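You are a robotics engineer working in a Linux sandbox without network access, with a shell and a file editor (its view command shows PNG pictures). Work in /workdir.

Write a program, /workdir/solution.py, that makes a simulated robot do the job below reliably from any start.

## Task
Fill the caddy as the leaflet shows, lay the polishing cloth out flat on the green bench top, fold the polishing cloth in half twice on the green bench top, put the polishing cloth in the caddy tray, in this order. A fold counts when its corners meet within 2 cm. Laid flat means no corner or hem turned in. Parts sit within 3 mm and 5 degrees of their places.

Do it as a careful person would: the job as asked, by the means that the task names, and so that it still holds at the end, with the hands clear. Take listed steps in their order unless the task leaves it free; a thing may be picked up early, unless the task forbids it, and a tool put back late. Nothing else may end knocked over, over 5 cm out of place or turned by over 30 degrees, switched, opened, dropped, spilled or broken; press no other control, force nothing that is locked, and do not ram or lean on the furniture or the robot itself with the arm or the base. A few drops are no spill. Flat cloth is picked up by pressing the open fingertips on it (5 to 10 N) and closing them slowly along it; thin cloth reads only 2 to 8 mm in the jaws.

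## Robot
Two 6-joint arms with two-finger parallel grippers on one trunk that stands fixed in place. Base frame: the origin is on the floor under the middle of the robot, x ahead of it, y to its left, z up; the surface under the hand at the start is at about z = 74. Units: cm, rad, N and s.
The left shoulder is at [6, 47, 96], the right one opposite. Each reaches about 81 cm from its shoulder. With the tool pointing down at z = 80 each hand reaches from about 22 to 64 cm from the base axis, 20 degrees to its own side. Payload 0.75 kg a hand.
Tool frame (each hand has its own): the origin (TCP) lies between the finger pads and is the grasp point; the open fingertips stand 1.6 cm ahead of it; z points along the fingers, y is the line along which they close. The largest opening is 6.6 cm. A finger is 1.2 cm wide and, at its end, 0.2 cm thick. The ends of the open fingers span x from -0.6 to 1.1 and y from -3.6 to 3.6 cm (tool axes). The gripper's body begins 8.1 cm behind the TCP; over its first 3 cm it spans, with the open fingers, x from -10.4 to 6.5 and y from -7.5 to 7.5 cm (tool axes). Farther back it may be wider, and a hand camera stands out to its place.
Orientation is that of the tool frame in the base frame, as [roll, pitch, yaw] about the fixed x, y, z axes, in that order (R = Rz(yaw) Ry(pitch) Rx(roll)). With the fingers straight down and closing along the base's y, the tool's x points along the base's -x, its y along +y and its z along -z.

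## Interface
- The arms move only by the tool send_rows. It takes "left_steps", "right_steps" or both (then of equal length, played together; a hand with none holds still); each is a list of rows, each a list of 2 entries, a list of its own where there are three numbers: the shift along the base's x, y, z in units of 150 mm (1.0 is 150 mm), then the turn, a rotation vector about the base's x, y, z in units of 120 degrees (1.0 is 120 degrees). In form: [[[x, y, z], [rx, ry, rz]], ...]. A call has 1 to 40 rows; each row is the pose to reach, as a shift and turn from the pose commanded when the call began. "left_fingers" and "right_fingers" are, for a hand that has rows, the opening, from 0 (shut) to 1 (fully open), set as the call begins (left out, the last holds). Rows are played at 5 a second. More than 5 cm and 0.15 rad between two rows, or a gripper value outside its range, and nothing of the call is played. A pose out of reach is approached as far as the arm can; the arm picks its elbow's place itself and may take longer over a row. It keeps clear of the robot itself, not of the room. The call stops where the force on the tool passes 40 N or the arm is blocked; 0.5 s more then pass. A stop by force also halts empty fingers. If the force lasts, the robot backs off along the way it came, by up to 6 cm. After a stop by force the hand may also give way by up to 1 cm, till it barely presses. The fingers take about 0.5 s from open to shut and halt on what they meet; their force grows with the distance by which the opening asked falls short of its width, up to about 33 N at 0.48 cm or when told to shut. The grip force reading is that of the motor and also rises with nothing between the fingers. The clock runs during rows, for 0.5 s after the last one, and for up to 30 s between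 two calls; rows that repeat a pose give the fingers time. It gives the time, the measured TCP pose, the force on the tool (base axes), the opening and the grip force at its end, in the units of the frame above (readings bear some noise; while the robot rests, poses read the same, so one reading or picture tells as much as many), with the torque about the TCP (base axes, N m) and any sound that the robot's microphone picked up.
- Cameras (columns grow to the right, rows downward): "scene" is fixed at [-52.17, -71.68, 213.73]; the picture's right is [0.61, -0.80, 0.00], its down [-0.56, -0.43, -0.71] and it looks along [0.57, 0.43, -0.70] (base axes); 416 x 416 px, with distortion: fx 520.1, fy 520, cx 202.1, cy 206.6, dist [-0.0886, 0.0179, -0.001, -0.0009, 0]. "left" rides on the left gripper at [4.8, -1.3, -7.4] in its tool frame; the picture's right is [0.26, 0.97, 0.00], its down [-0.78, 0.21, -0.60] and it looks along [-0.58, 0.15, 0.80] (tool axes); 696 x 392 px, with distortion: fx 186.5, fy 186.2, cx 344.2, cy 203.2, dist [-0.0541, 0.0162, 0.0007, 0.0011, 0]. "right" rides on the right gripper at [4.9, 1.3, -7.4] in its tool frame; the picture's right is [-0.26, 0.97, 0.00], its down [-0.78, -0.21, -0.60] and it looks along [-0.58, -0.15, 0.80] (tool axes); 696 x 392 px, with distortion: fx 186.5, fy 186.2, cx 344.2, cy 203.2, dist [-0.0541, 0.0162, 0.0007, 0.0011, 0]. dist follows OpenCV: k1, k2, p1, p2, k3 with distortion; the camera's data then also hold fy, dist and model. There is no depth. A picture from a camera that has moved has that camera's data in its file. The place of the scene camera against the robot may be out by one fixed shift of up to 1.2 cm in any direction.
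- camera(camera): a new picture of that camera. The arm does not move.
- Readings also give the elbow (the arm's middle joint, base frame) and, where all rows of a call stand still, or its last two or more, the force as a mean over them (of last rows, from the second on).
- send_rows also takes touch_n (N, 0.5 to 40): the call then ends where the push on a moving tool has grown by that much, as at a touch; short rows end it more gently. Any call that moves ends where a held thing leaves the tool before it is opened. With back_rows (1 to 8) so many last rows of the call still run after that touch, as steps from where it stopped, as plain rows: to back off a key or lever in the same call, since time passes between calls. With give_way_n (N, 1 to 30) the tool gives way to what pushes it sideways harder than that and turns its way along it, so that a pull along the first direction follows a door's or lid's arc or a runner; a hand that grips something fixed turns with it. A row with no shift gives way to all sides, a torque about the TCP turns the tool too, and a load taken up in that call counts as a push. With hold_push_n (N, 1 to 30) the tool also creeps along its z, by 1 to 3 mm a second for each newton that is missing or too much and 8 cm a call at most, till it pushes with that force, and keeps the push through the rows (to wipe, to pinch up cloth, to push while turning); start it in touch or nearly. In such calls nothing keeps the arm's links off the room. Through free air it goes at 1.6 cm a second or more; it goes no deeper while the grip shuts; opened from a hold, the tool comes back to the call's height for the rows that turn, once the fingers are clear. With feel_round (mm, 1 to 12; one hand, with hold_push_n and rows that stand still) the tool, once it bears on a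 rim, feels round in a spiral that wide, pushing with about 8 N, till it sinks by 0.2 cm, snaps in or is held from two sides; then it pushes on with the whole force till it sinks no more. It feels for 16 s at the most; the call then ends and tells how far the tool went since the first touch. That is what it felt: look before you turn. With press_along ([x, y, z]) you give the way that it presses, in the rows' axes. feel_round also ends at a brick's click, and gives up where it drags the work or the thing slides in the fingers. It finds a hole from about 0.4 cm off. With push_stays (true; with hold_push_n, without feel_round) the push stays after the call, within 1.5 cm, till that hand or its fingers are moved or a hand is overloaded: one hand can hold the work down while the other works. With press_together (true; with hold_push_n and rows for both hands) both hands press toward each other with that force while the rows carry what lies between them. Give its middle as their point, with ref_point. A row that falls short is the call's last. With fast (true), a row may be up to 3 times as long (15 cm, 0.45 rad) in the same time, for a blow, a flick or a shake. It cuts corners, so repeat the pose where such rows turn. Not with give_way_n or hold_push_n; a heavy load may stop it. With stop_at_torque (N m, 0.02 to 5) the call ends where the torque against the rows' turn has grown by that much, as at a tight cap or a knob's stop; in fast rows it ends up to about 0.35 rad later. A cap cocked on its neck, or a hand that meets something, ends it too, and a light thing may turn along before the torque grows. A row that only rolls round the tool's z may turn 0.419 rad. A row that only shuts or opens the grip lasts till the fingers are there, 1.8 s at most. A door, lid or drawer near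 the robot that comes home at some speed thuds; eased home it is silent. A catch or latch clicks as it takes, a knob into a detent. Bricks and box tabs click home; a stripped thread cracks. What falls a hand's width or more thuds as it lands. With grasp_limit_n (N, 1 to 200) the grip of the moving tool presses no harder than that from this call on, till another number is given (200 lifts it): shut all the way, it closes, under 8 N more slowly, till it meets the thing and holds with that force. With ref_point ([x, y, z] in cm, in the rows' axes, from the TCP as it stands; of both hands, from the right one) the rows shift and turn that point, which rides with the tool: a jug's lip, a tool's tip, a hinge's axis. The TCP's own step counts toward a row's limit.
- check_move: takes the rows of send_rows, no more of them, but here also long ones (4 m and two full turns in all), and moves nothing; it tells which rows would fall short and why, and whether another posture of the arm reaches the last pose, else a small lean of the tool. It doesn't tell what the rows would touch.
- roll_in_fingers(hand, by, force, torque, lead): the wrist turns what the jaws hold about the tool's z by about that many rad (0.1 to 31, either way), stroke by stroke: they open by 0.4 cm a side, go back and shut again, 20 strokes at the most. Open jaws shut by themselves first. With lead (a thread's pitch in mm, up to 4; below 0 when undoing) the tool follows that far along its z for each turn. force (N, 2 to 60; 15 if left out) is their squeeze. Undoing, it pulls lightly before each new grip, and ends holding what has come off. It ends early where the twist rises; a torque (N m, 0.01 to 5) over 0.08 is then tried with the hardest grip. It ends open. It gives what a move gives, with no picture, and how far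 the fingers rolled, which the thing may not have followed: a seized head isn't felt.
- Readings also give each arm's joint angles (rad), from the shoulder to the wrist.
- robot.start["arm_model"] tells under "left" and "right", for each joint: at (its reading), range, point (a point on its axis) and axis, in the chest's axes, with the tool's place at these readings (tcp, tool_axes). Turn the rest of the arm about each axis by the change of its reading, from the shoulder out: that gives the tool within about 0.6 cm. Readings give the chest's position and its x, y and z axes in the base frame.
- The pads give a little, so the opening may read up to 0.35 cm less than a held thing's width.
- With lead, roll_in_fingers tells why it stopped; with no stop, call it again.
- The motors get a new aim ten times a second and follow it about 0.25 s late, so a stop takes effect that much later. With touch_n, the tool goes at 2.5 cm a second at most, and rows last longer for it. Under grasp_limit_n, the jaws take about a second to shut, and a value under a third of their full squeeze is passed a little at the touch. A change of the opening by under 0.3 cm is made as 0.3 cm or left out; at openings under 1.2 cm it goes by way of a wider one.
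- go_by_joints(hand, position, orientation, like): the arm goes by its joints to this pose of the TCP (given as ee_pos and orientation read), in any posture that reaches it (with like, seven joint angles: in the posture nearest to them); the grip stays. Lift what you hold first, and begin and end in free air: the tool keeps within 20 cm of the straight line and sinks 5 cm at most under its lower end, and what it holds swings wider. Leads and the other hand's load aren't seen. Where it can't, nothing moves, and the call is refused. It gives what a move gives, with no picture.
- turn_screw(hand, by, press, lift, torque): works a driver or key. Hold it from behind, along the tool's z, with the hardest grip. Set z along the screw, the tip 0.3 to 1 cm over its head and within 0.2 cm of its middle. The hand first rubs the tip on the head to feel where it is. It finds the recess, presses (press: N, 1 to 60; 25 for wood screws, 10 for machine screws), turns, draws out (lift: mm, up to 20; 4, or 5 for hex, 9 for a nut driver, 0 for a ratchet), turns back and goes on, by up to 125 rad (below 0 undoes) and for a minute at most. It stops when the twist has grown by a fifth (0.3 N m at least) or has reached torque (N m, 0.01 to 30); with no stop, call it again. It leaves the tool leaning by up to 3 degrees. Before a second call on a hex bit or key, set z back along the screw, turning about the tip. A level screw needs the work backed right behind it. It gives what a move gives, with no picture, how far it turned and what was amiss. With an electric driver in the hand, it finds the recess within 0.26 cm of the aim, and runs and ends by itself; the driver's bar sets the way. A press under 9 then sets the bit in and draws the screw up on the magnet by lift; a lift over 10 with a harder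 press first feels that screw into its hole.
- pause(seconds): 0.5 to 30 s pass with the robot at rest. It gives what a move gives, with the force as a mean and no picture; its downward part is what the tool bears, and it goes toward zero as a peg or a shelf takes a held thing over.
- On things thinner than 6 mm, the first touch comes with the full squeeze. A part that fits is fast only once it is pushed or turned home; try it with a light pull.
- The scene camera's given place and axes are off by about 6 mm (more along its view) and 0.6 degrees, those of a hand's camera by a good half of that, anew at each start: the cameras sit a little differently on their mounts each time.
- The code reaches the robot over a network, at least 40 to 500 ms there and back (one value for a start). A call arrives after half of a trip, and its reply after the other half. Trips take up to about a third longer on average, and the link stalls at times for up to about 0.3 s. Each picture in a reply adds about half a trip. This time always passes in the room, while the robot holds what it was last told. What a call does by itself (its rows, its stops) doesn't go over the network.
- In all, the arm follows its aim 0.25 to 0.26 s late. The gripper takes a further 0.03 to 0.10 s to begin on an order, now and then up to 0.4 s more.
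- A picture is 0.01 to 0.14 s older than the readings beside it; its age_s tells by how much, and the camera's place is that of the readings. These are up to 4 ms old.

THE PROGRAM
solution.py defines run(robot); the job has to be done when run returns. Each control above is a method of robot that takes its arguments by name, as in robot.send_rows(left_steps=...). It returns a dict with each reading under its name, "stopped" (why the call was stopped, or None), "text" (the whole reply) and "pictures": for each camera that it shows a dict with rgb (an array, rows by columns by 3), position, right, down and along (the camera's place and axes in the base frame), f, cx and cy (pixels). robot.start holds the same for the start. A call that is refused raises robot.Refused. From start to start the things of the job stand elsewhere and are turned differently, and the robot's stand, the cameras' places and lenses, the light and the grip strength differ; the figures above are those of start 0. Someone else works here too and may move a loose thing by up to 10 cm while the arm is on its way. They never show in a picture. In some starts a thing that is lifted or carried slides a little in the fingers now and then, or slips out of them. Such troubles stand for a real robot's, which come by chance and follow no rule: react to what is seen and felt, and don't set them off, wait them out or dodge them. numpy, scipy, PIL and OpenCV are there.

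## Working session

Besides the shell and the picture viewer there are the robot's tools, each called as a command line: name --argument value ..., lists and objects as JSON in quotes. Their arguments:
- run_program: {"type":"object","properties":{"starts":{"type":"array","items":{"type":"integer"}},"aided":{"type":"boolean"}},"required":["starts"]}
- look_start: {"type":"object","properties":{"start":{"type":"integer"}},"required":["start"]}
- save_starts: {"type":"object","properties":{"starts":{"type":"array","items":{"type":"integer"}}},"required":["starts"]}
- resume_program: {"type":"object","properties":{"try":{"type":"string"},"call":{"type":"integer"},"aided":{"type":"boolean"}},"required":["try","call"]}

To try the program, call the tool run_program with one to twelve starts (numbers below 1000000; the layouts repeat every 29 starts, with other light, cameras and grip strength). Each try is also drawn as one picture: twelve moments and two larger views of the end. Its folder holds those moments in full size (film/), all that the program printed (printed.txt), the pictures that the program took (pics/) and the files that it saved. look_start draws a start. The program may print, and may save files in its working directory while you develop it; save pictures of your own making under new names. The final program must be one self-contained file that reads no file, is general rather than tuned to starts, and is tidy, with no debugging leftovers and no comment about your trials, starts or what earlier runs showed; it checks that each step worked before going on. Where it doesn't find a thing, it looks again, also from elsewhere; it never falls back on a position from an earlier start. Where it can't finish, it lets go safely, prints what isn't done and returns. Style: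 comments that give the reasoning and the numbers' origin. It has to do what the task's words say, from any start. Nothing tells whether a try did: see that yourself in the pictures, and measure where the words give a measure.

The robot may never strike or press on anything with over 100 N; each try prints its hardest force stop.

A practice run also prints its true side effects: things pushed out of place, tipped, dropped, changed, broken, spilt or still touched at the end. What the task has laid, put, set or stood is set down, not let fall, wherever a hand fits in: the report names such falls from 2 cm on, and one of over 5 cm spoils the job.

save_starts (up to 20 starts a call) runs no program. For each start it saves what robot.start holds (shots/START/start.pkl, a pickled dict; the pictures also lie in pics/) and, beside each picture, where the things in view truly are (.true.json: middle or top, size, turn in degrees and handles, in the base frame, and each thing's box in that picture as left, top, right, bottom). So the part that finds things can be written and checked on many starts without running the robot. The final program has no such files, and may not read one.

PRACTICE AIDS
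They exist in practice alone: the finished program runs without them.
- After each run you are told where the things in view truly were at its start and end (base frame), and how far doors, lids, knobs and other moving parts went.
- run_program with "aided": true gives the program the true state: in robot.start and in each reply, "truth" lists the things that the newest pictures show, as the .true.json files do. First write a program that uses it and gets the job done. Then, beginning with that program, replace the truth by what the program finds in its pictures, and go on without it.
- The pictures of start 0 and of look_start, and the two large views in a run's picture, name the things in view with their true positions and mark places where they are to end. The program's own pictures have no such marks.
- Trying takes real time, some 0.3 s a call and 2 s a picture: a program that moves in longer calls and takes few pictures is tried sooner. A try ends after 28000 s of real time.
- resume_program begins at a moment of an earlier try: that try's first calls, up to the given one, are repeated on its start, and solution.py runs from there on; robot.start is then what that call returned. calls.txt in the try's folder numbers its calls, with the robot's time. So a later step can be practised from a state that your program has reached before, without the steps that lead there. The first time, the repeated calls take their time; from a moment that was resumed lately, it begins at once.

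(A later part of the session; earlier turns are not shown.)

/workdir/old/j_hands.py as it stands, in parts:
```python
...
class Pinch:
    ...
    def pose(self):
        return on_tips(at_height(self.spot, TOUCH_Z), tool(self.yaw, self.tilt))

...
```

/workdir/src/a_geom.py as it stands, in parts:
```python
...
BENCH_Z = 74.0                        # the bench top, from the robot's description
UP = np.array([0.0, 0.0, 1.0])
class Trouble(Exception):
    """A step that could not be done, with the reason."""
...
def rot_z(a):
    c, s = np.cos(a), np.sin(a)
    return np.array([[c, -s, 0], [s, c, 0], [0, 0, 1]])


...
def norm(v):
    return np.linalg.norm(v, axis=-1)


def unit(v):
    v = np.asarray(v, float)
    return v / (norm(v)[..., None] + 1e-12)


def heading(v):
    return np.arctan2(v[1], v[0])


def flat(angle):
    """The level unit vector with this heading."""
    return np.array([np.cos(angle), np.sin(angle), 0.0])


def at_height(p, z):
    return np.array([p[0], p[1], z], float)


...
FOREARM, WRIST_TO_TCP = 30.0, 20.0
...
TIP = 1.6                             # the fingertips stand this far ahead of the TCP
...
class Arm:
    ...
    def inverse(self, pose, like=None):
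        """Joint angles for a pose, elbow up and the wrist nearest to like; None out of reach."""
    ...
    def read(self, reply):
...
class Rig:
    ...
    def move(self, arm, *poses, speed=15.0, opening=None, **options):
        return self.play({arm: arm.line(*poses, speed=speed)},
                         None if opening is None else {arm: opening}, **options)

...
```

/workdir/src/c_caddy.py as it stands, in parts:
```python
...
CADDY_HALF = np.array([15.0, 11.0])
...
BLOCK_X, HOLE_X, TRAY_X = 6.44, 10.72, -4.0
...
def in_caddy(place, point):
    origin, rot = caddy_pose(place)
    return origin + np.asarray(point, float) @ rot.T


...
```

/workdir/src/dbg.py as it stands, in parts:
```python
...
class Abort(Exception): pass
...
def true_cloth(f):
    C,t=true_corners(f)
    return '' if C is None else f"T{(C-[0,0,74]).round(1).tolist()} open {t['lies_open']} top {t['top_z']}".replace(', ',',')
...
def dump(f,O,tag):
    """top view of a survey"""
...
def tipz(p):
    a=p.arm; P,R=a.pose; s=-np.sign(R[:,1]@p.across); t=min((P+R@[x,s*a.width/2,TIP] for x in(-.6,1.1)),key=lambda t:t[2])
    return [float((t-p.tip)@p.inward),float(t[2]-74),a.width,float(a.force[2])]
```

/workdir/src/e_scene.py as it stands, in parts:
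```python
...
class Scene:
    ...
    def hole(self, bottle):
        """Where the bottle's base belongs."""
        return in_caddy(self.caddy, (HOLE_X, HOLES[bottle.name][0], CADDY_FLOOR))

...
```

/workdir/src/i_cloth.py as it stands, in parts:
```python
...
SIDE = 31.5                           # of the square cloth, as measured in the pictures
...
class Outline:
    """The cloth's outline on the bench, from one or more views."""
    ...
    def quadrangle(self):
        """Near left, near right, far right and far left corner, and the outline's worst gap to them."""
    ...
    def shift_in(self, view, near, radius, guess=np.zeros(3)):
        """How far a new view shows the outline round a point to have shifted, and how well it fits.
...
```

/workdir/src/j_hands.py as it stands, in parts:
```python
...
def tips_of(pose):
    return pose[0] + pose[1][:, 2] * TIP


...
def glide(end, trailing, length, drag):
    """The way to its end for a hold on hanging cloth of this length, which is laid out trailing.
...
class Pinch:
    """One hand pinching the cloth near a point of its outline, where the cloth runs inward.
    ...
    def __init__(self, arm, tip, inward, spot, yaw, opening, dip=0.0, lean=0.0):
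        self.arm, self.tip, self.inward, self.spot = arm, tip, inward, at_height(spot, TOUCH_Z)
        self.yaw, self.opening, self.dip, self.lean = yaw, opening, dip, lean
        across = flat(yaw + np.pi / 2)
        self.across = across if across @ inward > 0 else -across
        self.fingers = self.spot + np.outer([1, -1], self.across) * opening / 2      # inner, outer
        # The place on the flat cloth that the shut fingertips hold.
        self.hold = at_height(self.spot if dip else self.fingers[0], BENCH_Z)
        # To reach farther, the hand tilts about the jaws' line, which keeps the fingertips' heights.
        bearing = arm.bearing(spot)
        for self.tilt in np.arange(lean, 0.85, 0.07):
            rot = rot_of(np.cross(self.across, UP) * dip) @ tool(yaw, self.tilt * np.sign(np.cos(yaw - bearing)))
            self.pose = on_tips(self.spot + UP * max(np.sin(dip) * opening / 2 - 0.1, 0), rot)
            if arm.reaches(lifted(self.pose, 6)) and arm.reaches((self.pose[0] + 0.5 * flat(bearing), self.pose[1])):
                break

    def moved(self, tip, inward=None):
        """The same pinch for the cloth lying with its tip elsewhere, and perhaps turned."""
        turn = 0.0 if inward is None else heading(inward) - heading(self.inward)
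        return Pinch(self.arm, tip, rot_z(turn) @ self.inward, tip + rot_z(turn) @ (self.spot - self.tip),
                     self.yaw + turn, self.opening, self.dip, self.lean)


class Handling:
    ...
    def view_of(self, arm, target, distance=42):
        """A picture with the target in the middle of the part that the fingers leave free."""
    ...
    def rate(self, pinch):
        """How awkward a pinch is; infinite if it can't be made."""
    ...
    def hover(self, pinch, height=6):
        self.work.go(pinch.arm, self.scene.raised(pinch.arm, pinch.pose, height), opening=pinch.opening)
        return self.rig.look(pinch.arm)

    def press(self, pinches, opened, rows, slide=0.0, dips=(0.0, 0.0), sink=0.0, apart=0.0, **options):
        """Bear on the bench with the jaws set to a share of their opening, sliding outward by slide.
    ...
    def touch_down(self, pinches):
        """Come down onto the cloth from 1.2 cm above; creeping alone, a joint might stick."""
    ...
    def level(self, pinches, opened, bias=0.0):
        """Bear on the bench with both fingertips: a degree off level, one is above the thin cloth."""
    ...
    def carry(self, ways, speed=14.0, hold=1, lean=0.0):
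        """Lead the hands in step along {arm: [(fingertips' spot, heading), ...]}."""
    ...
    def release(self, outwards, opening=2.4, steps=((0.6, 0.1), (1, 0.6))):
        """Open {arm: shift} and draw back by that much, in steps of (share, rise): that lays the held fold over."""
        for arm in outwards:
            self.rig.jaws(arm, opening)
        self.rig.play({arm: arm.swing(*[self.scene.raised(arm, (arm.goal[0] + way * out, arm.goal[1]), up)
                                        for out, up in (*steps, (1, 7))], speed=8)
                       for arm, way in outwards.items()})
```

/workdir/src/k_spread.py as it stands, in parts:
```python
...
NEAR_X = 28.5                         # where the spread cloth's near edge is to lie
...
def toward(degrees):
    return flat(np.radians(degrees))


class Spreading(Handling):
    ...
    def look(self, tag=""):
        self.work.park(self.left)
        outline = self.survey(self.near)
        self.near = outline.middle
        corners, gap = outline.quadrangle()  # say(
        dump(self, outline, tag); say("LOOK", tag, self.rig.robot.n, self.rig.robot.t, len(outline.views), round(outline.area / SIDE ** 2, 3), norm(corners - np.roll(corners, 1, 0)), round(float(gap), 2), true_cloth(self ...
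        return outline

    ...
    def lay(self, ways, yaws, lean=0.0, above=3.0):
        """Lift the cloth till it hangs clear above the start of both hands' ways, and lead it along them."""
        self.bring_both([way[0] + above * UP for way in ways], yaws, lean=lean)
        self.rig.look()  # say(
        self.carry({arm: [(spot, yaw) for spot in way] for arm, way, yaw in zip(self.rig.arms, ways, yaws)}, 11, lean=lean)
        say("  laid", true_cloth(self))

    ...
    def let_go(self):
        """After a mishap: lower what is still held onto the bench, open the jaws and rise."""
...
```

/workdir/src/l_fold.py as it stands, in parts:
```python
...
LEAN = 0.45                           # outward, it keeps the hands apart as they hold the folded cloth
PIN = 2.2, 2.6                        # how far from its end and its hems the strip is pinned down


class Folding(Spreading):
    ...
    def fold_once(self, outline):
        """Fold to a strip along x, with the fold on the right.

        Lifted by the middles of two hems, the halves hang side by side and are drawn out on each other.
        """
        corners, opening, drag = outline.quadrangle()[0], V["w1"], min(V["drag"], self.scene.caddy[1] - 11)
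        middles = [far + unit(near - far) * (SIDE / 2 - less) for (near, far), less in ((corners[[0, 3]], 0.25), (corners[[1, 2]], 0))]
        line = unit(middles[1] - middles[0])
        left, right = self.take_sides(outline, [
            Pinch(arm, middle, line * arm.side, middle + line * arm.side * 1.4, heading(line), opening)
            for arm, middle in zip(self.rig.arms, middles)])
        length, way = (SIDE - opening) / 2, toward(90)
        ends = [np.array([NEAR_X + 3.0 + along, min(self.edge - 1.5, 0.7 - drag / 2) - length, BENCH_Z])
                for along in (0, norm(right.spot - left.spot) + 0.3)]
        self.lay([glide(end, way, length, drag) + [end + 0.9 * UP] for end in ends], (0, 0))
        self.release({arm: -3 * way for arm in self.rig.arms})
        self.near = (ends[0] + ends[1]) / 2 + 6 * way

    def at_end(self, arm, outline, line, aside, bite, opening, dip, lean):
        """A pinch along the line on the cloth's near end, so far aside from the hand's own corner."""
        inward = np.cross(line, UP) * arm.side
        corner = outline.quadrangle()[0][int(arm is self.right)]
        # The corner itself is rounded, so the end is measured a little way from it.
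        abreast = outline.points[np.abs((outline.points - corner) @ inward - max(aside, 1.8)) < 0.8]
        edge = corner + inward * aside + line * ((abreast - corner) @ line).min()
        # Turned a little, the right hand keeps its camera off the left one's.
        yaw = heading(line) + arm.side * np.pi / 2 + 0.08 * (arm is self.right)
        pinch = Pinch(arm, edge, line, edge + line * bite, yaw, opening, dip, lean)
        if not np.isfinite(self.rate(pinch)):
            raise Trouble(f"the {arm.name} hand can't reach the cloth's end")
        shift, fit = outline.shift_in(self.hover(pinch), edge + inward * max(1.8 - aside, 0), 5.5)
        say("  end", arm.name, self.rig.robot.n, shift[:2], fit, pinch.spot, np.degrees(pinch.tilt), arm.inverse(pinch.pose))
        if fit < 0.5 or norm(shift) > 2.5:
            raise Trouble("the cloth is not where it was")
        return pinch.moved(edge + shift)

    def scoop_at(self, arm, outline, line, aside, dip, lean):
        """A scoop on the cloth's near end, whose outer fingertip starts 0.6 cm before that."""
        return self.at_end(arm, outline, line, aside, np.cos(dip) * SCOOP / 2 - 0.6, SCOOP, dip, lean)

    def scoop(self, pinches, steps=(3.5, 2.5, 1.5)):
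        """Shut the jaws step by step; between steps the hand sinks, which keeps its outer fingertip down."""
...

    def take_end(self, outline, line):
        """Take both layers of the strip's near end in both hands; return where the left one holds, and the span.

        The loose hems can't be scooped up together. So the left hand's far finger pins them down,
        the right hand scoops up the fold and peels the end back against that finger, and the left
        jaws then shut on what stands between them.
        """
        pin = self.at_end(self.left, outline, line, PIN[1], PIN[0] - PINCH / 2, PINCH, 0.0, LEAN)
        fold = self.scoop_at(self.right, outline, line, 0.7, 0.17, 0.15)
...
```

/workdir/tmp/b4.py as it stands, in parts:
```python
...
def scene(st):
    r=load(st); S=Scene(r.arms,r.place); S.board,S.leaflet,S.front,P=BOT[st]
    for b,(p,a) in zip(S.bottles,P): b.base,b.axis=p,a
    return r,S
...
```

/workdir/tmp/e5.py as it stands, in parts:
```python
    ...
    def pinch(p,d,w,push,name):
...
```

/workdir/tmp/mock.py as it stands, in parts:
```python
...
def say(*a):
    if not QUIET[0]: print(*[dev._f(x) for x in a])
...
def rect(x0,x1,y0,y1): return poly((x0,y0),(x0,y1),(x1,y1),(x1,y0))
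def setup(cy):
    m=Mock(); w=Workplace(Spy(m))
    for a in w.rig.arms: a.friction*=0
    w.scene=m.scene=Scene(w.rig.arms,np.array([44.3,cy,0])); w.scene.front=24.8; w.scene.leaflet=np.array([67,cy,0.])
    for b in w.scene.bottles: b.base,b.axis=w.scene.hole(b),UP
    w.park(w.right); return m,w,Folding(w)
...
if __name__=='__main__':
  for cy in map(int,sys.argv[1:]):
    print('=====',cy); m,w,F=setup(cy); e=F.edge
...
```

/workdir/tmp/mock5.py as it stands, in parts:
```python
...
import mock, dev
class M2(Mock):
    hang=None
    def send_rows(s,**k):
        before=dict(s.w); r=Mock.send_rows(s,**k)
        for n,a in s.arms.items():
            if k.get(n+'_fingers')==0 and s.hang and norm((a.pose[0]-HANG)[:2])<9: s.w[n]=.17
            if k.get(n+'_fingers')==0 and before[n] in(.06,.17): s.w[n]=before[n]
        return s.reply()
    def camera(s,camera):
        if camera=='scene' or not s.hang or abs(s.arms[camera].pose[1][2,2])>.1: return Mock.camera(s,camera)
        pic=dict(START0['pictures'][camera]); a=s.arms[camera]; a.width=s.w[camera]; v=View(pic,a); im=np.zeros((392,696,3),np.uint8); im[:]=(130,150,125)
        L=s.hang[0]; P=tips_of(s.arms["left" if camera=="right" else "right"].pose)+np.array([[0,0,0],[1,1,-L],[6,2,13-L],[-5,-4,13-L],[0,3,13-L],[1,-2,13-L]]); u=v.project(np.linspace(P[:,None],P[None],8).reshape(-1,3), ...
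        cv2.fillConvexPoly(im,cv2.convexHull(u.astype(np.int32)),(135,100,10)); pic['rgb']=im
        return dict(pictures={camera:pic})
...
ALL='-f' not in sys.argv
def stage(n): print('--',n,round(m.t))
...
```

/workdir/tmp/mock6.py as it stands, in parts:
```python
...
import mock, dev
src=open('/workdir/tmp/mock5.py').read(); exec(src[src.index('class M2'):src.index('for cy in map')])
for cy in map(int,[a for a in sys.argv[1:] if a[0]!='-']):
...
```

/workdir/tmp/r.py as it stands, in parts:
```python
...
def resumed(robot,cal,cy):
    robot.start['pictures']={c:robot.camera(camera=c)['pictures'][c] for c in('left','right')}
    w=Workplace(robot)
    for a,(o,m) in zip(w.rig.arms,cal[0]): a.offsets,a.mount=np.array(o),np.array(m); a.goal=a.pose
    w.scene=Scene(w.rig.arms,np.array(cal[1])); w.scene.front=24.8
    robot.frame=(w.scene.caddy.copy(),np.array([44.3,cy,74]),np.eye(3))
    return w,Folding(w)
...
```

```bash
cd /workdir; for s in 497 501 503; do echo "=== $s"; sed -n '/^FLAT/,$p' runs/033_start$s/log.txt | grep -v "level\|sighted\|pressed\|  step\|  down\|  ways\|  end \|  hang \|  far\|dragged" | cut -c1-190; done; for s in 492 493 494 495 496 497 498 499 500 501 502 503; do echo "= $s" $(grep "^LOOK\|^TROUBLE\|^FLAT" runs/033_start$s/log.txt | sed '/^FLAT/q' | awk '{ if($1=="LOOK") printf "%s(%s,%d,%s) ",$2,$3,$4,$6; else printf "[%s] ",$0}'); done
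```

```text
=== 497
FLAT 183 501.7
  shut [[[0.15, -0.13, -0.04], 0.76, 27.3], [[0.14, 0.11, 0.17], 0.29, 3.7]]
  up [0.0, 0.29] 531.2 T[[30.4,4.0,0.1],[30.0,-27.7,0.1],[58.1,-28.6,0.1],[59.0,3.0,0.4]] open 0.91 top 76.6
  shut [[[0.02, -0.01, -0.03], 0.22, 32.6]]
  up [0.18] 547.0 T[[30.4,4.0,0.1],[30.0,-27.7,0.1],[58.0,-28.1,0.1],[57.6,3.5,0.4]] open 0.88 top 76.6
  laid T[[29.6,-2.2,0.5],[61.2,-0.2,0.1],[61.2,-0.3,0.3],[29.7,-3.5,0.9]] open 0.45 top 77.7
LOOK fold1 213 579.0 2 0.49 [31.68, 14.51, 31.9, 15.99] 0.68 T[[29.8,-2.0,0.5],[61.5,-0.8,0.1],[61.5,-0.9,0.3],[30.0,-3.1,0.9]] open 0.51 top 75.7
  pinned [-3.4, 5.6, 8.8] [0.21, -0.88, 0.08] T[[30.2,-2.4,0.7],[61.5,-0.8,0.1],[61.5,-0.9,0.3],[30.4,-3.4,0.6]] open 0.51 top 75.7
  shut [[1.37, 0.26, 0.18, 10.3]] 615.8
  peeled 11.13 [3.38, -6.79, 7.78] 0.18 3.41 T[[30.3,-2.6,0.8],[61.4,-1.1,0.1],[61.5,-1.1,0.3],[30.5,-3.7,0.8]] open 0.44 top 83.0
  taken 0.5 [-1.02, -0.15, 0.34] 632.6 T[[30.2,-3.0,0.3],[61.2,-1.0,0.1],[61.2,-1.0,0.3],[31.4,-3.4,1.7]] open 0.44 top 83.0
  lifted 239 0.22 0.18 T[[33.4,-1.9,3.9],[61.2,-1.0,0.1],[61.2,-1.0,0.3],[33.6,-2.5,5.8]] open 0.44 top 81.8
  laid [46.46, -4.37, 74.0] [46.03, -4.46, 74.83] T[[45.6,-2.0,0.9],[49.3,-1.4,0.1],[49.3,-1.4,0.4],[45.5,-2.7,2.3]] open 0.24 top 77.0
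  released T[[46.8,-1.6,1.0],[48.5,-1.2,0.1],[48.5,-1.2,0.3],[49.1,-1.3,0.2]] open 0.25 top 76.4
LOOK fold2 254 670.9 1 0.25 [15.48, 16.4, 15.29, 15.47] 0.96 T[[46.8,-1.6,1.0],[48.5,-1.2,0.1],[48.5,-1.2,0.3],[49.1,-1.3,0.2]] open 0.25 top 76.4
  shut [[0.98, 0.09, 1.08, 9.4], [1.25, 0.19, 0.94, 8.8]] 699.9
  up 1.01 0.86 T[[45.8,-0.9,0.7],[48.4,-1.1,0.1],[48.4,-1.2,0.3],[48.6,-1.1,0.4]] open 0.24 top 77.0
  hanging 1.01 0.86 T[[45.6,-0.9,7.8],[43.1,-1.4,4.8],[44.5,-8.3,0.8],[45.0,-8.9,0.9]] open 0.09 top 94.9
  laid T[[42.6,30.7,0.7],[45.4,29.0,0.7],[46.5,10.6,0.2],[46.5,9.3,2.5]] open 0.26 top 81.4
  in tray T[[41.8,30.4,0.7],[44.9,28.9,0.7],[46.5,10.5,0.1],[48.4,9.9,1.9]] open 0.29 top 80.9
END 281 744.2 T[[41.8,30.4,0.7],[44.9,28.9,0.7],[46.5,10.5,0.1],[48.4,9.9,1.9]] open 0.29 top 80.9
=== 501
FLAT 230 567.7
  shut [[[0.29, -0.32, 0.05], 0.18, 31.8], [[0.33, 0.21, 0.17], 0.15, 32.1]]
  up [0.18, 0.15] 589.5 T[[55.8,4.9,0.4],[29.7,3.1,0.1],[30.1,-28.3,0.1],[57.4,-26.3,2.4]] open 0.89 top 76.8
  laid T[[29.9,-2.1,0.8],[31.7,-1.2,0.1],[63.4,-1.7,0.2],[61.1,-1.3,2.7]] open 0.49 top 76.8
LOOK fold1 251 620.0 2 0.48 [33.4, 14.54, 31.28, 14.97] 1.51 T[[28.9,-1.4,0.8],[30.7,-1.3,0.1],[62.2,-2.9,0.2],[60.0,-2.5,2.6]] open 0.5 top 76.6
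  pinned [-5.8, 6.8, 9.6] [0.24, -0.94, 0.2] T[[29.3,-2.5,1.1],[30.7,-1.9,0.1],[62.2,-2.9,0.2],[60.0,-2.5,2.6]] open 0.5 top 76.6
  shut [[1.27, 0.28, 0.81, 10.2]] 655.3
  peeled 10.63 [3.13, -6.77, 7.12] 0.18 3.13 T[[29.4,-2.8,1.2],[30.8,-2.2,0.1],[61.9,-3.2,0.2],[59.7,-2.8,2.6]] open 0.45 top 82.4
  taken 0.18 [-0.86, -0.38, 0.64] 665.4 T[[30.5,-3.2,1.8],[31.0,-2.2,0.1],[61.9,-3.2,0.2],[59.4,-2.5,2.6]] open 0.44 top 82.4
  lifted 277 0.15 0.18 T[[32.6,-1.7,5.0],[30.5,-2.0,0.2],[61.9,-3.2,0.2],[59.4,-2.5,2.6]] open 0.47 top 81.7
  laid [48.03, -5.14, 74.0] [47.69, -5.36, 75.1] T[[47.8,-3.4,1.7],[34.4,-13.4,2.3],[51.5,-3.8,0.4],[49.4,-2.3,0.5]] open 0.26 top 77.4
  released T[[49.2,-2.0,1.7],[35.1,-13.5,2.1],[51.2,-3.5,0.2],[49.2,-1.5,0.4]] open 0.26 top 77.4
LOOK fold2 292 698.1 1 0.25 [16.75, 15.6, 15.09, 15.68] 1.81 T[[49.2,-2.0,1.7],[35.1,-13.5,2.1],[51.2,-3.5,0.2],[49.2,-1.5,0.4]] open 0.26 top 77.4
  shut [[1.36, 0.22, 0.67, 9.7], [1.9, 0.73, 0.3, 9.6]] 722.6
  up 0.37 0.3 T[[49.1,-2.6,2.0],[35.5,-13.1,4.1],[51.1,-3.9,0.2],[49.0,-1.8,0.2]] open 0.25 top 78.1
  hanging 0.37 0.3 T[[48.0,-2.9,5.4],[45.0,-13.0,22.1],[46.2,-3.6,3.3],[47.4,-1.7,5.4]] open 0.08 top 96.1
  laid T[[46.8,25.6,2.4],[32.9,14.9,5.6],[47.1,25.5,0.9],[46.7,26.5,1.5]] open 0.24 top 79.6
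  in tray T[[46.5,25.9,2.4],[31.7,13.6,3.1],[46.7,25.8,0.9],[46.3,26.7,1.5]] open 0.27 top 77.9
END 317 755.6 T[[46.5,25.9,2.4],[31.7,13.6,3.1],[46.7,25.8,0.9],[46.3,26.7,1.5]] open 0.27 top 77.9
=== 503
FLAT 172 454.8
  shut [[[0.34, -0.28, 0.03], 0.22, 32.3], [[0.42, 0.2, 0.17], 0.78, 27.0]]
  up [0.22, 0.25] 482.0 T[[31.5,-32.4,0.1],[30.6,-0.7,0.1],[58.0,-0.3,0.1],[58.7,-31.7,0.1]] open 0.9 top 76.3
  laid T[[61.3,-2.6,0.1],[29.6,-4.7,0.2],[30.1,-3.2,0.6],[61.6,-2.3,0.2]] open 0.48 top 76.6
LOOK fold1 195 512.9 2 0.49 [31.74, 14.59, 31.37, 15.61] 0.84 T[[59.7,-3.7,0.1],[27.9,-4.6,0.2],[28.5,-3.1,0.5],[59.8,-3.8,0.3]] open 0.51 top 75.7
  pinned [-3.0, 5.1, 8.7] [0.3, -0.8, 0.29] T[[59.7,-3.7,0.1],[28.7,-5.1,0.5],[29.6,-4.1,1.5],[59.8,-3.8,0.3]] open 0.5 top 75.7
  shut [[1.77, 0.34, 0.19, 10.1]] 546.5
  peeled 10.58 [2.81, -6.8, 7.12] 0.15 3.05 T[[59.4,-3.9,0.1],[28.7,-5.3,0.6],[29.5,-4.1,1.4],[59.4,-4.0,0.4]] open 0.47 top 82.4
  taken 0.15 [-0.85, -0.17, 0.55] 557.5 T[[59.4,-3.9,0.1],[29.5,-6.6,0.1],[29.7,-4.9,2.4],[59.4,-4.0,0.4]] open 0.47 top 82.4
  lifted 220 0.15 0.15 T[[59.4,-3.9,0.1],[28.9,-6.1,1.1],[31.3,-4.4,6.3],[59.4,-4.0,0.4]] open 0.49 top 81.6
  laid [47.19, -7.31, 74.0] [46.91, -7.34, 74.76] T[[49.2,-4.2,0.1],[33.0,-17.5,1.6],[46.2,-5.9,2.7],[49.3,-4.3,0.4]] open 0.27 top 78.2
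  released T[[48.9,-3.9,0.1],[35.6,-18.5,2.7],[50.1,-4.3,0.5],[49.0,-3.9,0.2]] open 0.27 top 77.1
LOOK fold2 235 593.3 1 0.27 [16.39, 15.89, 15.72, 17.07] 1.76 T[[48.9,-3.9,0.1],[35.6,-18.5,2.7],[50.1,-4.3,0.5],[49.0,-3.9,0.2]] open 0.27 top 77.1
  shut [[1.89, 0.22, 0.59, 9.2], [1.56, 0.46, 0.81, 10.6]] 630.4
  up 0.31 0.4 T[[49.0,-4.9,0.1],[35.1,-17.4,4.4],[47.9,-4.5,0.8],[49.0,-5.0,0.3]] open 0.24 top 78.7
  hanging 0.31 0.4 T[[44.3,-4.5,4.3],[44.0,-16.6,21.9],[47.2,-2.8,7.7],[46.1,-4.3,4.9]] open 0.09 top 96.7
  laid T[[46.2,21.7,0.7],[32.6,8.8,5.3],[44.1,22.9,1.3],[46.6,21.5,1.2]] open 0.23 top 80.5
  in tray T[[45.3,21.8,0.7],[30.9,6.0,2.0],[43.2,22.6,1.1],[45.7,21.7,1.2]] open 0.27 top 78.8
END 265 665.8 T[[45.3,21.8,0.7],[30.9,6.0,2.0],[43.2,22.6,1.1],[45.7,21.7,1.2]] open 0.27 top 78.8
= 492 heap(23,57,0.27) open_out(85,216,0.9) lay_flat(116,286,1.0) [FLAT 116 286.6]
= 493 heap(21,58,0.24) open_out(106,280,0.77) lay_flat(139,358,0.91) lay_flat(171,434,0.92) lay_flat(203,512,0.92)
= 494 heap(21,54,0.24) open_out(96,227,0.6) turn_round(146,332,0.8) open_out(209,489,0.68) turn_round(236,553,0.78)
= 495 heap(23,57,0.22) open_out(100,245,0.44) open_out(146,354,0.84) lay_flat(182,424,1.0) [FLAT 182 424.8]
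= 496 heap(21,59,0.25) [TROUBLE open_out the hands can't reach the cloth] let_go(132,320,0.18) open_out(218,533,0.35)
= 497 heap(21,62,0.21) open_out(91,262,0.93) lay_flat(121,342,0.97) turn_round(150,417,0.76) lay_flat(183,501,0.98) [FLAT 183 501.7]
= 498 heap(21,58,0.22) open_out(95,244,0.63) lay_flat(126,321,0.99) [FLAT 126 321.9]
= 499 heap(21,54,0.21) open_out(83,207,0.67) turn_round(110,270,0.59) turn_round(137,329,0.73) lay_flat(171,400,1.0) [FLAT 171 400.8]
= 500 heap(21,54,0.26) open_out(125,276,0.74) lay_flat(159,342,0.97) lay_flat(187,410,0.98) [FLAT 187 410.6]
= 501 heap(21,55,0.23) [TROUBLE open_out the cloth has slipped out] let_go(52,140,0.15) open_out(114,294,0.73) turn_round(140,363,0.74) lay_flat(172,436,0.85) turn_round(197,494,0.66) lay_flat(230,567,0.99) [FLAT 230 567.7]
= 502 heap(23,55,0.25) [TROUBLE open_out two opposite corners were not found] let_go(138,310,0.14) [TROUBLE open_out the hands were stopped: stopped in row 16 (left hand): the held thing left the tool; the commanded pose is now the measured one] let_go(185,430,0.2)
= 503 heap(21,60,0.25) open_out(81,229,0.83) turn_round(105,291,0.75) lay_flat(138,372,0.98) lay_flat(172,454,1.0) [FLAT 172 454.8]
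```

```bash
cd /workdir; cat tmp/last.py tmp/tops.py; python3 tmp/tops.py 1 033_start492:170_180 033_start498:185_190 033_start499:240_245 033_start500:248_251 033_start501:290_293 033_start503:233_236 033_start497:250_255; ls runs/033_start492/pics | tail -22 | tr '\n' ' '
```

```text
import sys,glob,cv2,numpy as np
# last.py run first cols scale [crop] : pictures of a run from the first-th own picture on (negative = from the end)
d='/workdir/runs/'+sys.argv[1]; F=sorted(glob.glob(d+'/pics/*.png')); F=eval(f'F[{sys.argv[2]}]'); c=int(sys.argv[3]); sc=float(sys.argv[4])
x0,y0,x1,y1=map(int,sys.argv[5].split(',')) if len(sys.argv)>5 else (0,0,696,392)
ims=[]
for f in F:
    im=cv2.imread(f); im=cv2.resize(im,(x1-x0,y1-y0)) if 'scene' in f else im[y0:y1,x0:x1]; im=cv2.resize(im,None,fx=sc,fy=sc,interpolation=cv2.INTER_CUBIC); cv2.putText(im,f.split('/')[-1][:-4],(3,14),0,.5,(255,255,255)); ims.append(im)
ims+=[0*ims[0]]*(-len(ims)%c); cv2.imwrite('/workdir/tmp/v.png',np.vstack([np.hstack(ims[i:i+c]) for i in range(0,len(ims),c)]))
import sys,glob,cv2,numpy as np
from PIL import Image
sc=float(sys.argv[1]); rows=[]
for d in sys.argv[2:]:
    a=None
    if ':' in d: d,a=d.split(':')
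    F=sorted(glob.glob(f'/workdir/runs/{d}/top_*.png')); F=eval(f'F[{a.replace("_",":")}]') if a else F
    rows.append([cv2.resize(cv2.imread(f),None,fx=sc,fy=sc,interpolation=cv2.INTER_AREA) for f in F])
n=rows[0][0].shape[0]; W=min(max(map(len,rows)),1900//n); rows=[r[i:i+W] for r in rows for i in range(0,len(r),W)]
G=np.zeros((len(rows)*n,W*n,3),np.uint8)
for i,r in enumerate(rows):
    for j,im in enumerate(r): G[i*n:i*n+n,j*n:j*n+n]=im
cv2.imwrite('/workdir/tmp/v.png',G)
194_left.json 194_left.png 195_right.json 195_right.png 198_left.json 198_left.png 199_right.json 199_right.png 201_left.json 201_left.png 202_right.json 202_right.png 210_right.json 210_right.png 212_right.json 212_right.png 221_right.json 221_right.png 223_right.json 223_right.png 232_right.json 232_right.png Traceback (most recent call last):
  File "/workdir/tmp/tops.py", line 9, in <module>
    n=rows[0][0].shape[0]; W=min(max(map(len,rows)),1900//n); rows=[r[i:i+W] for r in rows for i in range(0,len(r),W)]
      ~~~~~~~^^^
IndexError: list index out of range
```

```bash
cd /workdir; cat > tmp/mont.py <<'EOF'
import sys,cv2,numpy as np
# mont.py cols scale crop files..
c=int(sys.argv[1]); sc=float(sys.argv[2]); x0,y0,x1,y1=map(int,sys.argv[3].split(',')); ims=[]
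for f in sys.argv[4:]:
    im=cv2.imread(f); im=cv2.resize(im,(x1-x0,y1-y0)) if 'scene' in f else im[y0:y1,x0:x1]; im=cv2.resize(im,None,fx=sc,fy=sc,interpolation=cv2.INTER_CUBIC); cv2.putText(im,f.split('start')[-1].replace('/pics','')[:-4],(3,14),0,.5,(255,255,255)); ims.append(im)
ims+=[0*ims[0]]*(-len(ims)%c); cv2.imwrite('/workdir/tmp/v.png',np.vstack([np.hstack(ims[i:i+c]) for i in range(0,len(ims),c)]))
EOF
python3 tmp/mont.py 4 2.2 40,40,220,220 runs/033_start492/top_0176.png runs/033_start498/top_0189.png runs/033_start499/top_0244.png runs/033_start500/top_0250.png runs/033_start501/top_0292.png runs/033_start503/top_0235.png runs/033_start497/top_0254.png runs/033_start492/top_0136.png; cp tmp/v.png tmp/v1.png; ls runs/033_start492/pics/*.png | tail -20 | xargs -n1 basename | tr '\n' ' '
```

```text
149_left.png 157_scene.png 165_right.png 167_right.png 169_left.png 171_right.png 185_right.png 187_left.png 188_right.png 194_left.png 195_right.png 198_left.png 199_right.png 201_left.png 202_right.png 210_right.png 212_right.png 221_right.png 223_right.png 232_right.png 
```

View /workdir/tmp/v1.png

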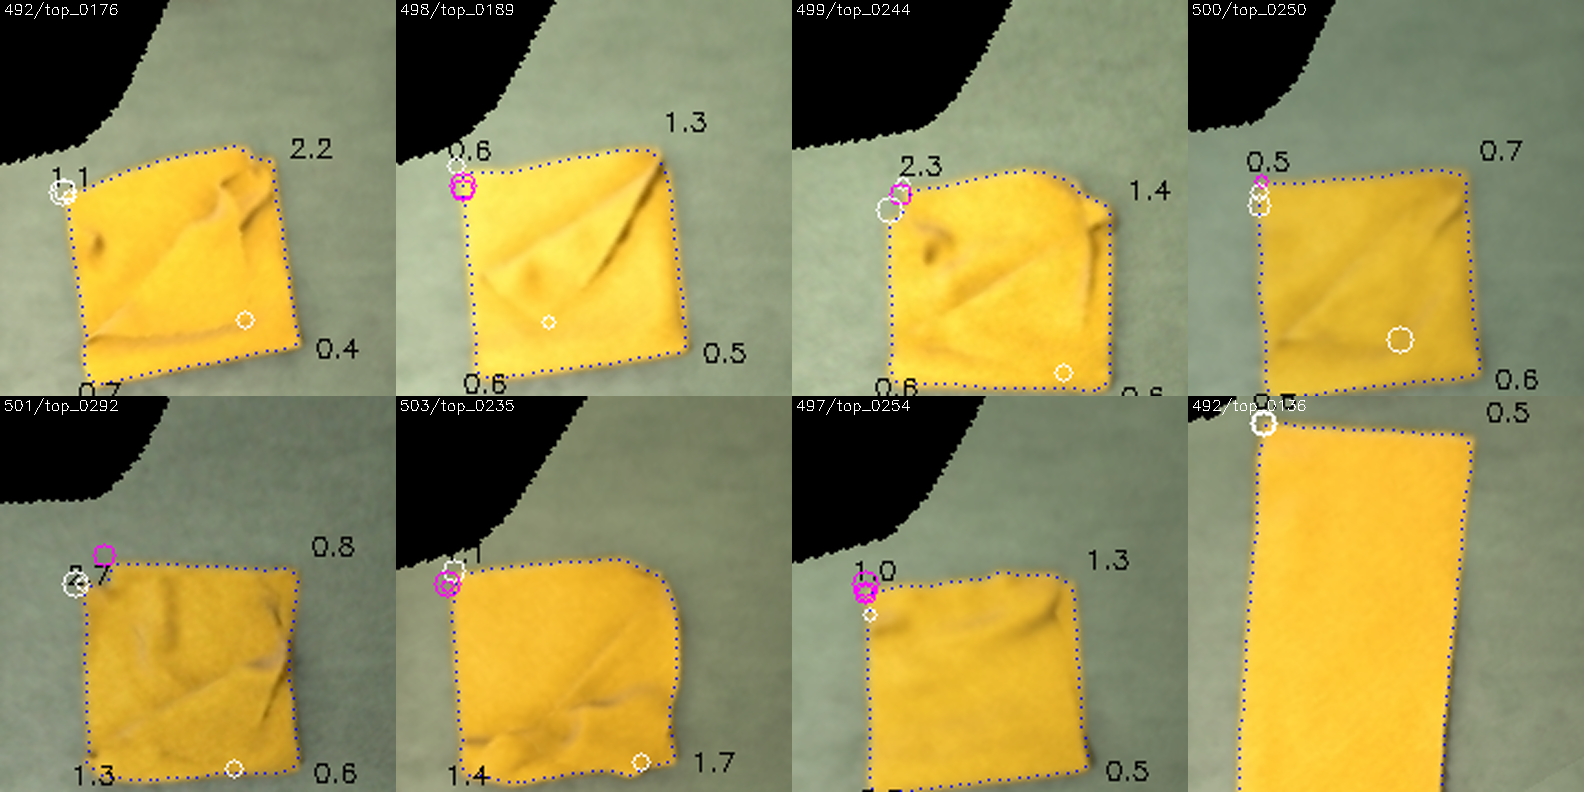

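```bash
cd /workdir
cat tmp/r.py tmp/y.py; grep -n "WRIST_TO_TCP =\|^TIP\|TIP =" src/a_geom.py; tail -3 runs/032*/calls.txt; head -3 runs/032*/calls.txt
```

```text
RUN=int(os.path.basename(os.getcwd())[:3]) if os.path.basename(os.getcwd())[:3].isdigit() else int(os.environ.get('RUN',19))
def resumed(robot,cal,cy):
    robot.start['pictures']={c:robot.camera(camera=c)['pictures'][c] for c in('left','right')}
    w=Workplace(robot)
    for a,(o,m) in zip(w.rig.arms,cal[0]): a.offsets,a.mount=np.array(o),np.array(m); a.goal=a.pose
    w.scene=Scene(w.rig.arms,np.array(cal[1])); w.scene.front=24.8
    robot.frame=(w.scene.caddy.copy(),np.array([44.3,cy,74]),np.eye(3))
    return w,Folding(w)
def grab(F,p,steps=1,scoop=0.0,dip=0.0):
    """pinch with options; returns the spot where the jaws ended"""
    a=p.arm; pose=on_tips(p.spot,rot_of(np.cross(p.across,UP)*dip)@p.pose[1]); pose=lifted(pose,dip*p.opening/2-(.1 if dip else 0))
    F.lines({a:[lifted(pose,1.2)]},9,hold=1); F.rig.settle(a,lifted(pose,1.2),.25,2); F.lines({a:[lifted(pose,-.15)]},4,hold=1,free=False)
    F.press([p],1,5); say('  pressed',tips_of(a.pose)-p.spot,a.force[2])
    for k in range(steps):
        F.press([p],1-(k+1)/steps,3,slide=-scoop*p.opening/2/steps); say('   step',a.width,a.grip,tips_of(a.pose)-p.spot,F.rig.robot.t)
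    say('  shut',true_cloth(F)); F.lines({a:[lifted(a.pose,2.5)]},6,hold=1); say('  up',a.width,a.grip,true_cloth(F))
def experiment(w,F):
    O=F.look('flat'); F.fold_once(O); O=F.look('fold1')
    flip2(F,O,FLIP); O=F.look('fold2'); tray(F,O)
130:FOREARM, WRIST_TO_TCP = 30.0, 20.0
132:TIP = 1.6                             # the fingertips stand this far ahead of the TCP
213 473.5 s send_rows
214 479.1 s send_rows
215 479.3 s camera
1 4.3 s send_rows
2 7.2 s send_rows
3 7.4 s camera
```

```bash
cd /workdir; cp src/l_fold.py old/l_fold_v8.py; python3 - <<'EOF'
p='/workdir/src/l_fold.py'; s=open(p).read()
s=s.replace('''PIN = 2.2, 2.6                        # how far from its end and its hems the strip is pinned down
''','')
a=s.index('        length, way = (SIDE - opening) / 2, toward(90)'); b=s.index('    def at_end')
s=s[:a]+'''        length, way = (SIDE - opening) / 2, toward(-90)
        ends = [np.array([NEAR_X + 3.0 + along, -2.5 - opening / 2, BENCH_Z])
                for along in (0, norm(right.spot - left.spot) + 0.3)]
        self.lay([glide(end, way, length, drag) + [end + 0.9 * UP] for end in ends], (0, 0))
        self.release({arm: -3 * way for arm in self.rig.arms})
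        self.near = (ends[0] + ends[1]) / 2 + 6 * way

'''+s[b:]
s=s.replace('with the fold on the right','with the fold on the left').replace('min(V["drag"], self.scene.caddy[1] - 11)','3').replace('((corners[[0, 3]], 0.25), (corners[[1, 2]], 0))','((corners[[0, 3]], 0), (corners[[1, 2]], 0))')
a=s.index('    def take_end')
s=s[:a]+'''    def take_corners(self, pinch):
        """Pinch up two layers at their ends.

        A pinch moves only the layer that it touches. So the inner fingertip first draws the top
        layer back, by half the opening, as the hand swings level about its wrist. The outer one
        then stands on the bottom layer, and shutting brings the top one forward again.
        """
        self.touch_down([pinch])
        self.level([pinch], 1)
        say("  down", tipz(pinch), true_cloth(self)); self.rig.look(pinch.arm)
        self.level([pinch], 1, pinch.opening / 2 / (WRIST_TO_TCP + TIP))
        say("  drawn", tipz(pinch), true_cloth(self)); self.rig.look(pinch.arm)
        self.press([pinch], 0, 4)
        say("  shut", tipz(pinch), self.rig.robot.t, true_cloth(self)); self.rig.look(pinch.arm)

    def fold_again(self, outline):
        """Turn the strip's near end over onto its far one, to a square with that fold toward the robot."""
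        corners = outline.quadrangle()[0]
        line = unit(corners[2:].sum(0) - corners[:2].sum(0))
        w = V["w2"]
        fold = self.scoop_at(self.left, outline, line, 0.8, 0.17, LEAN)
        hems = self.at_end(self.right, outline, line, 2.0, V["in"], w, V["bias"] - w / 2 / (WRIST_TO_TCP + TIP), 0.15)
        self.take_corners(hems)
        self.rig.move(self.right, (self.right.pose[0] + UP * 2, self.right.pose[1]), speed=6, hold=1)
        say("  up", self.right.width, true_cloth(self)); self.rig.look(self.right)
        if V.get("stop"): raise Abort()  # say(
        self.scoop([fold])
        place = at_height(tips_of(self.right.pose), BENCH_Z)
        span = (fold.hold - place) @ np.cross(UP, line)

        def lead(spots, turn, speed, hold=1):
            self.carry({arm: [(spot + flat(turn + np.pi / 2) * span * (arm is self.left), turn + arm.side * np.pi / 2)
                              for spot in np.array(spots)] for arm in self.rig.arms}, speed, hold, LEAN)

        lead([place + 1.5 * line + 6 * UP], heading(line), 7)
        say("  lifted", self.rig.robot.n, self.left.width, self.right.width, true_cloth(self)); self.rig.look(self.left); self.rig.look(self.right)
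        # The far end is out of the left hand's reach, so the strip is drawn nearer first.
        x, y = self.scene.front - 2.3, place[1]
        lead([(x + 3.5, y, BENCH_Z + 8), (x, y, BENCH_Z + 10.5)], 0, 9)
        say("  dragged", true_cloth(self))
        lead([(x + 4, y, BENCH_Z + 12), (x + 10, y, BENCH_Z + 11.5)], 0, 9, 3)
        corner, turn = self.far_end(x + 16)
        end = corner + rot_z(turn) @ [-V["in"] - w / 2, 2.0, 0]
        lead([end - short * flat(turn) + up * UP for short, up in ((7, 8), (2, 4), (0, 1))], turn, 7, 2)
        say("  laid", end, tips_of(self.right.pose), true_cloth(self)); self.rig.look(self.left); self.rig.look(self.right)
        # The near fingers pass high enough to tip the end over without dragging it.
        self.release({arm: 3.5 * flat(turn) for arm in self.rig.arms}, 4.5, ((0.3, 0.9), (1, 0.9)))
        say("  released", true_cloth(self))
        self.near = corner + [-8, 8, 0]

    def far_end(self, beyond):
        """The right corner of the strip's far end, and that end's turn, as the right hand sees them."""
        outline = Outline([self.rig.look(self.right)], self.scene)
        outline.views = [self.rig.last_view if 0 else self.rig.look(self.left)]; dump(self, outline, "apex")  # say(
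        points = outline.points[~outline.hidden & (outline.points[:, 0] > beyond)]
        if len(points) < 40:
            raise Trouble("the strip's far end was not seen")
        left, right = (at_height(points[(points @ toward(way)).argmax()], BENCH_Z) for way in (45, -45))
        say("  far", self.rig.robot.n, left, right, true_cloth(self))
        return right, np.clip(heading(left - right) - np.pi / 2, -0.15, 0.15)

    def put_in_tray(self, outline):
        """Take the square by the middle of its left side, and draw it over the caddy's wall."""
        arm, caddy, corners, dip = self.left, self.scene.caddy, outline.quadrangle()[0], V["dip"]
        line, place = unit(corners[3] - corners[0]), (corners[0] + corners[3]) / 2
        inward = np.cross(line, UP)
        abreast = outline.points[np.abs((outline.points - place) @ line) < 1.0]
        edge = place + inward * ((abreast - place) @ inward).min()
        pinch = Pinch(arm, edge, inward, edge + inward * (np.cos(dip) * V["w3"] / 2 - 0.6), heading(line), V["w3"], dip)
        say("  side", self.rate(pinch), pinch.spot, pinch.tilt, arm.inverse(pinch.pose))
        pinch = pinch.moved(edge + inward * (outline.shift_in(self.hover(pinch), edge, 6)[0] @ inward))
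        self.touch_down([pinch]); self.press([pinch], 1, 5); say("  down", tipz(pinch)); self.rig.look(arm)
        if V["shove"]: self.press([pinch], 1, 4, slide=-V["shove"]); say("  shoved", tipz(pinch), true_cloth(self)); self.rig.look(arm)
        self.press([pinch], 0, 4); say("  shut", tipz(pinch), true_cloth(self)); self.rig.look(arm)
        start = at_height(tips_of(arm.pose), BENCH_Z)
        self.carry({arm: [(start + 2.5 * UP, heading(line))]}, 6, lean=dip)
        say("  up", arm.width, true_cloth(self)); self.rig.look(arm)
        if V.get("stop") == 3: raise Abort()  # say(
        wall, h = -CADDY_HALF[1], V["h"]
        for way in ([start + [0, 1.0, h - 1], in_caddy(caddy, (TRAY_X, wall + 1, h))], [in_caddy(caddy, (TRAY_X, wall + 7, h))],
                    [in_caddy(caddy, (TRAY_X, y, z)) for y, z in ((3, 4.5), (6.3, 2.6), (6.8, 1.8))]):
            self.carry({arm: [(spot, caddy[2]) for spot in way]}, 7, lean=0.2)
            say("  drawn", tips_of(arm.pose), true_cloth(self)); self.rig.look(); self.rig.look(arm)
        self.release({arm: toward(90)}, 1.8, ((0.5, 0.4), (1, 1.2)))
        say("  in tray", true_cloth(self))
V = {"w1": 4.5, "w2": 4.0, "in": 0.5, "bias": 0.03, "dip": 0.25, "w3": 5.0, "shove": 1.0, "h": 7}  # say(
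'''
open(p,'w').write(s)
p='/workdir/src/j_hands.py'; s=open(p).read()
s=s.replace("max(np.sin(dip) * opening / 2 - 0.1, 0)","max(np.sin(abs(dip)) * opening / 2 - 0.1 * (dip > 0), 0)")
open(p,'w').write(s)
EOF
cat > tmp/e19.py <<'EOF'
CAL=[[([-0.00255, -0.00234, 0.00928, -0.03808, 0.01309, 0.04958], [-0.08832, 0.22305, -0.02794, -0.00614, -0.00121, -0.00085]), ([0.01649, -0.00275, -0.00483, -0.01813, -0.0139, 0.0219], [0.21473, 0.11439, 0.1387, 0.00138, 0.00067, 0.0002])], [44.1882, 19.6898, 0.0124]]
def main(robot):
    w,F=resumed(robot,CAL,19); seat(w); F.near=F.spot(43,15,0)
    try: experiment(w,F)
    except Abort: pass
def seat(w):
    for b in w.scene.bottles: b.base,b.axis,b.seated=w.scene.hole(b),UP,True
EOF
cp old/l_fold_v8.py old/keep; cat > tmp/y.py <<'EOF'
def experiment(w,F):
    O=F.look('flat'); F.fold_once(O); O=F.look('fold1')
    F.fold_again(O); O=F.look('fold2'); F.put_in_tray(O); F.view_of(F.left,[40,19,74],26)
EOF
cat > tmp/mock8.py <<'EOF'
from mock import *
import mock, dev
src=open('/workdir/tmp/mock5.py').read(); exec(src[src.index('class M2'):src.index('for cy in map')])
for cy in map(int,[a for a in sys.argv[1:] if a[0]!='-']):
    print('=====',cy); m,w,F=setup(cy); e=F.edge
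    if ALL: stage('fold1'); m.poly=rect(28.5,60,e,e-31.5); O=F.look('f'); F.fold_once(O)
    y=-2.5; fe=F.far_end
    for x,dy in((28.6,0.7),(30,-1))[:1+ALL]:
        def far_end(b):
            m.poly=rect(36,x+19.5,y+dy,y+dy-15.5); return fe(b)
        F.far_end=far_end
        stage('fold2'); m.poly=rect(x,x+31.5,y+dy,y+dy-15.3); O=F.look('1')
        try: F.fold_again(O)
        except Trouble as t: print('TROUBLE',t); F.let_go()
    for x,dy in((32,1),(35,-1.5))[:1+ALL]:
        stage('tray'); m.poly=rect(x,x+15.5,y+dy,y+dy-15.5); O=F.look('2')
        try: F.put_in_tray(O)
        except Trouble as t: print('TROUBLE',t); F.let_go()
    stage('end')
EOF
cd tmp; python3 mock8.py 14 19 29 2>&1 | cut -c1-200 | uniq; python3 mock8.py 19 -v -f | grep "  end\|  side\|  down\|  drawn" | cut -c1-150
```

```text
===== 14
-- fold1 4
-- fold2 51
  MOCK hands 1.5 [37.9   4.62 86.67]
  MOCK hands 1.9 [ 32.46 -13.08  85.21]
  MOCK gap left 0.9 [29.93 -2.32 75.56]
-- fold2 115
  MOCK gap left 0.9 [31.33 -4.24 75.71]
  MOCK gap left 0.7 [31.33 -4.24 75.56]
  MOCK gap left 0.8 [31.34 -4.24 75.6 ]
  MOCK straight right 1.4 [ 32.69 -16.81  79.21] [0.85 0.33 2.23 0.   0.14 2.37]
-- tray 178
-- tray 218
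-- end 252
===== 19
-- fold1 4
-- fold2 51
  MOCK hands 1.5 [37.9   4.62 86.67]
  MOCK hands 1.9 [ 32.46 -13.08  85.21]
  MOCK gap left 0.9 [29.93 -2.34 75.56]
-- fold2 115
  MOCK gap left 0.9 [31.33 -4.24 75.71]
  MOCK gap left 0.7 [31.33 -4.24 75.56]
  MOCK gap left 0.8 [31.34 -4.24 75.6 ]
  MOCK straight right 1.4 [ 32.69 -16.81  79.21] [0.85 0.33 2.23 0.   0.14 2.37]
-- tray 178
-- tray 219
-- end 253
===== 29
-- fold1 4
-- fold2 47
  MOCK hands 1.4 [37.9   4.62 86.67]
  MOCK hands 2.0 [ 32.45 -13.09  85.22]
-- fold2 111
  MOCK straight right 1.4 [ 32.69 -16.81  79.21] [0.85 0.33 2.23 0.   0.14 2.37]
-- tray 175
-- tray 216
-- end 252
  end left 8 [0.0, 0.0] 0.9900000095367432 [30.21, -2.69, 74.2] 25.78 [1.1, 0.72, 1.62, 0.18, 0.33, 2.48]
  end right 10 [0.0, 0.0] 0.9800000190734863 [29.1, -15.19, 74.2] 8.59 [0.87, 0.5, 1.98, 0.26, 0.62, 2.15]
  down [-1.47, 0.27, 4.0, 9.0] T[[28.6,-1.8,0.1],[28.6,-17.1,0.1],[60.1,-17.1,0.1],[60.1,-1.8,0.1]] open 1 top 74
  drawn [0.5, -0.03, 4.0, 9.0] T[[28.6,-1.8,0.1],[28.6,-17.1,0.1],[60.1,-17.1,0.1],[60.1,-1.8,0.1]] open 1 top 74
  down [[-0.6, -0.05, 4.5, 9.0]]
  side 0.18 [39.8, -3.22, 74.2] 0.0 [0.92, 1.01, 0.95, 0.18, 0.99, 0.84]
  down [-0.6, -0.05, 5.0, 9.0]
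  drawn [40.3, 9.0, 81.0] T[[32.0,-1.5,0.1],[32.0,-17.0,0.1],[47.5,-17.0,0.1],[47.5,-1.5,0.1]] open 1 top 74
  drawn [40.3, 15.0, 81.0] T[[32.0,-1.5,0.1],[32.0,-17.0,0.1],[47.5,-17.0,0.1],[47.5,-1.5,0.1]] open 1 top 74
  drawn [40.3, 25.8, 75.8] T[[32.0,-1.5,0.1],[32.0,-17.0,0.1],[47.5,-17.0,0.1],[47.5,-1.5,0.1]] open 1 top 74
```

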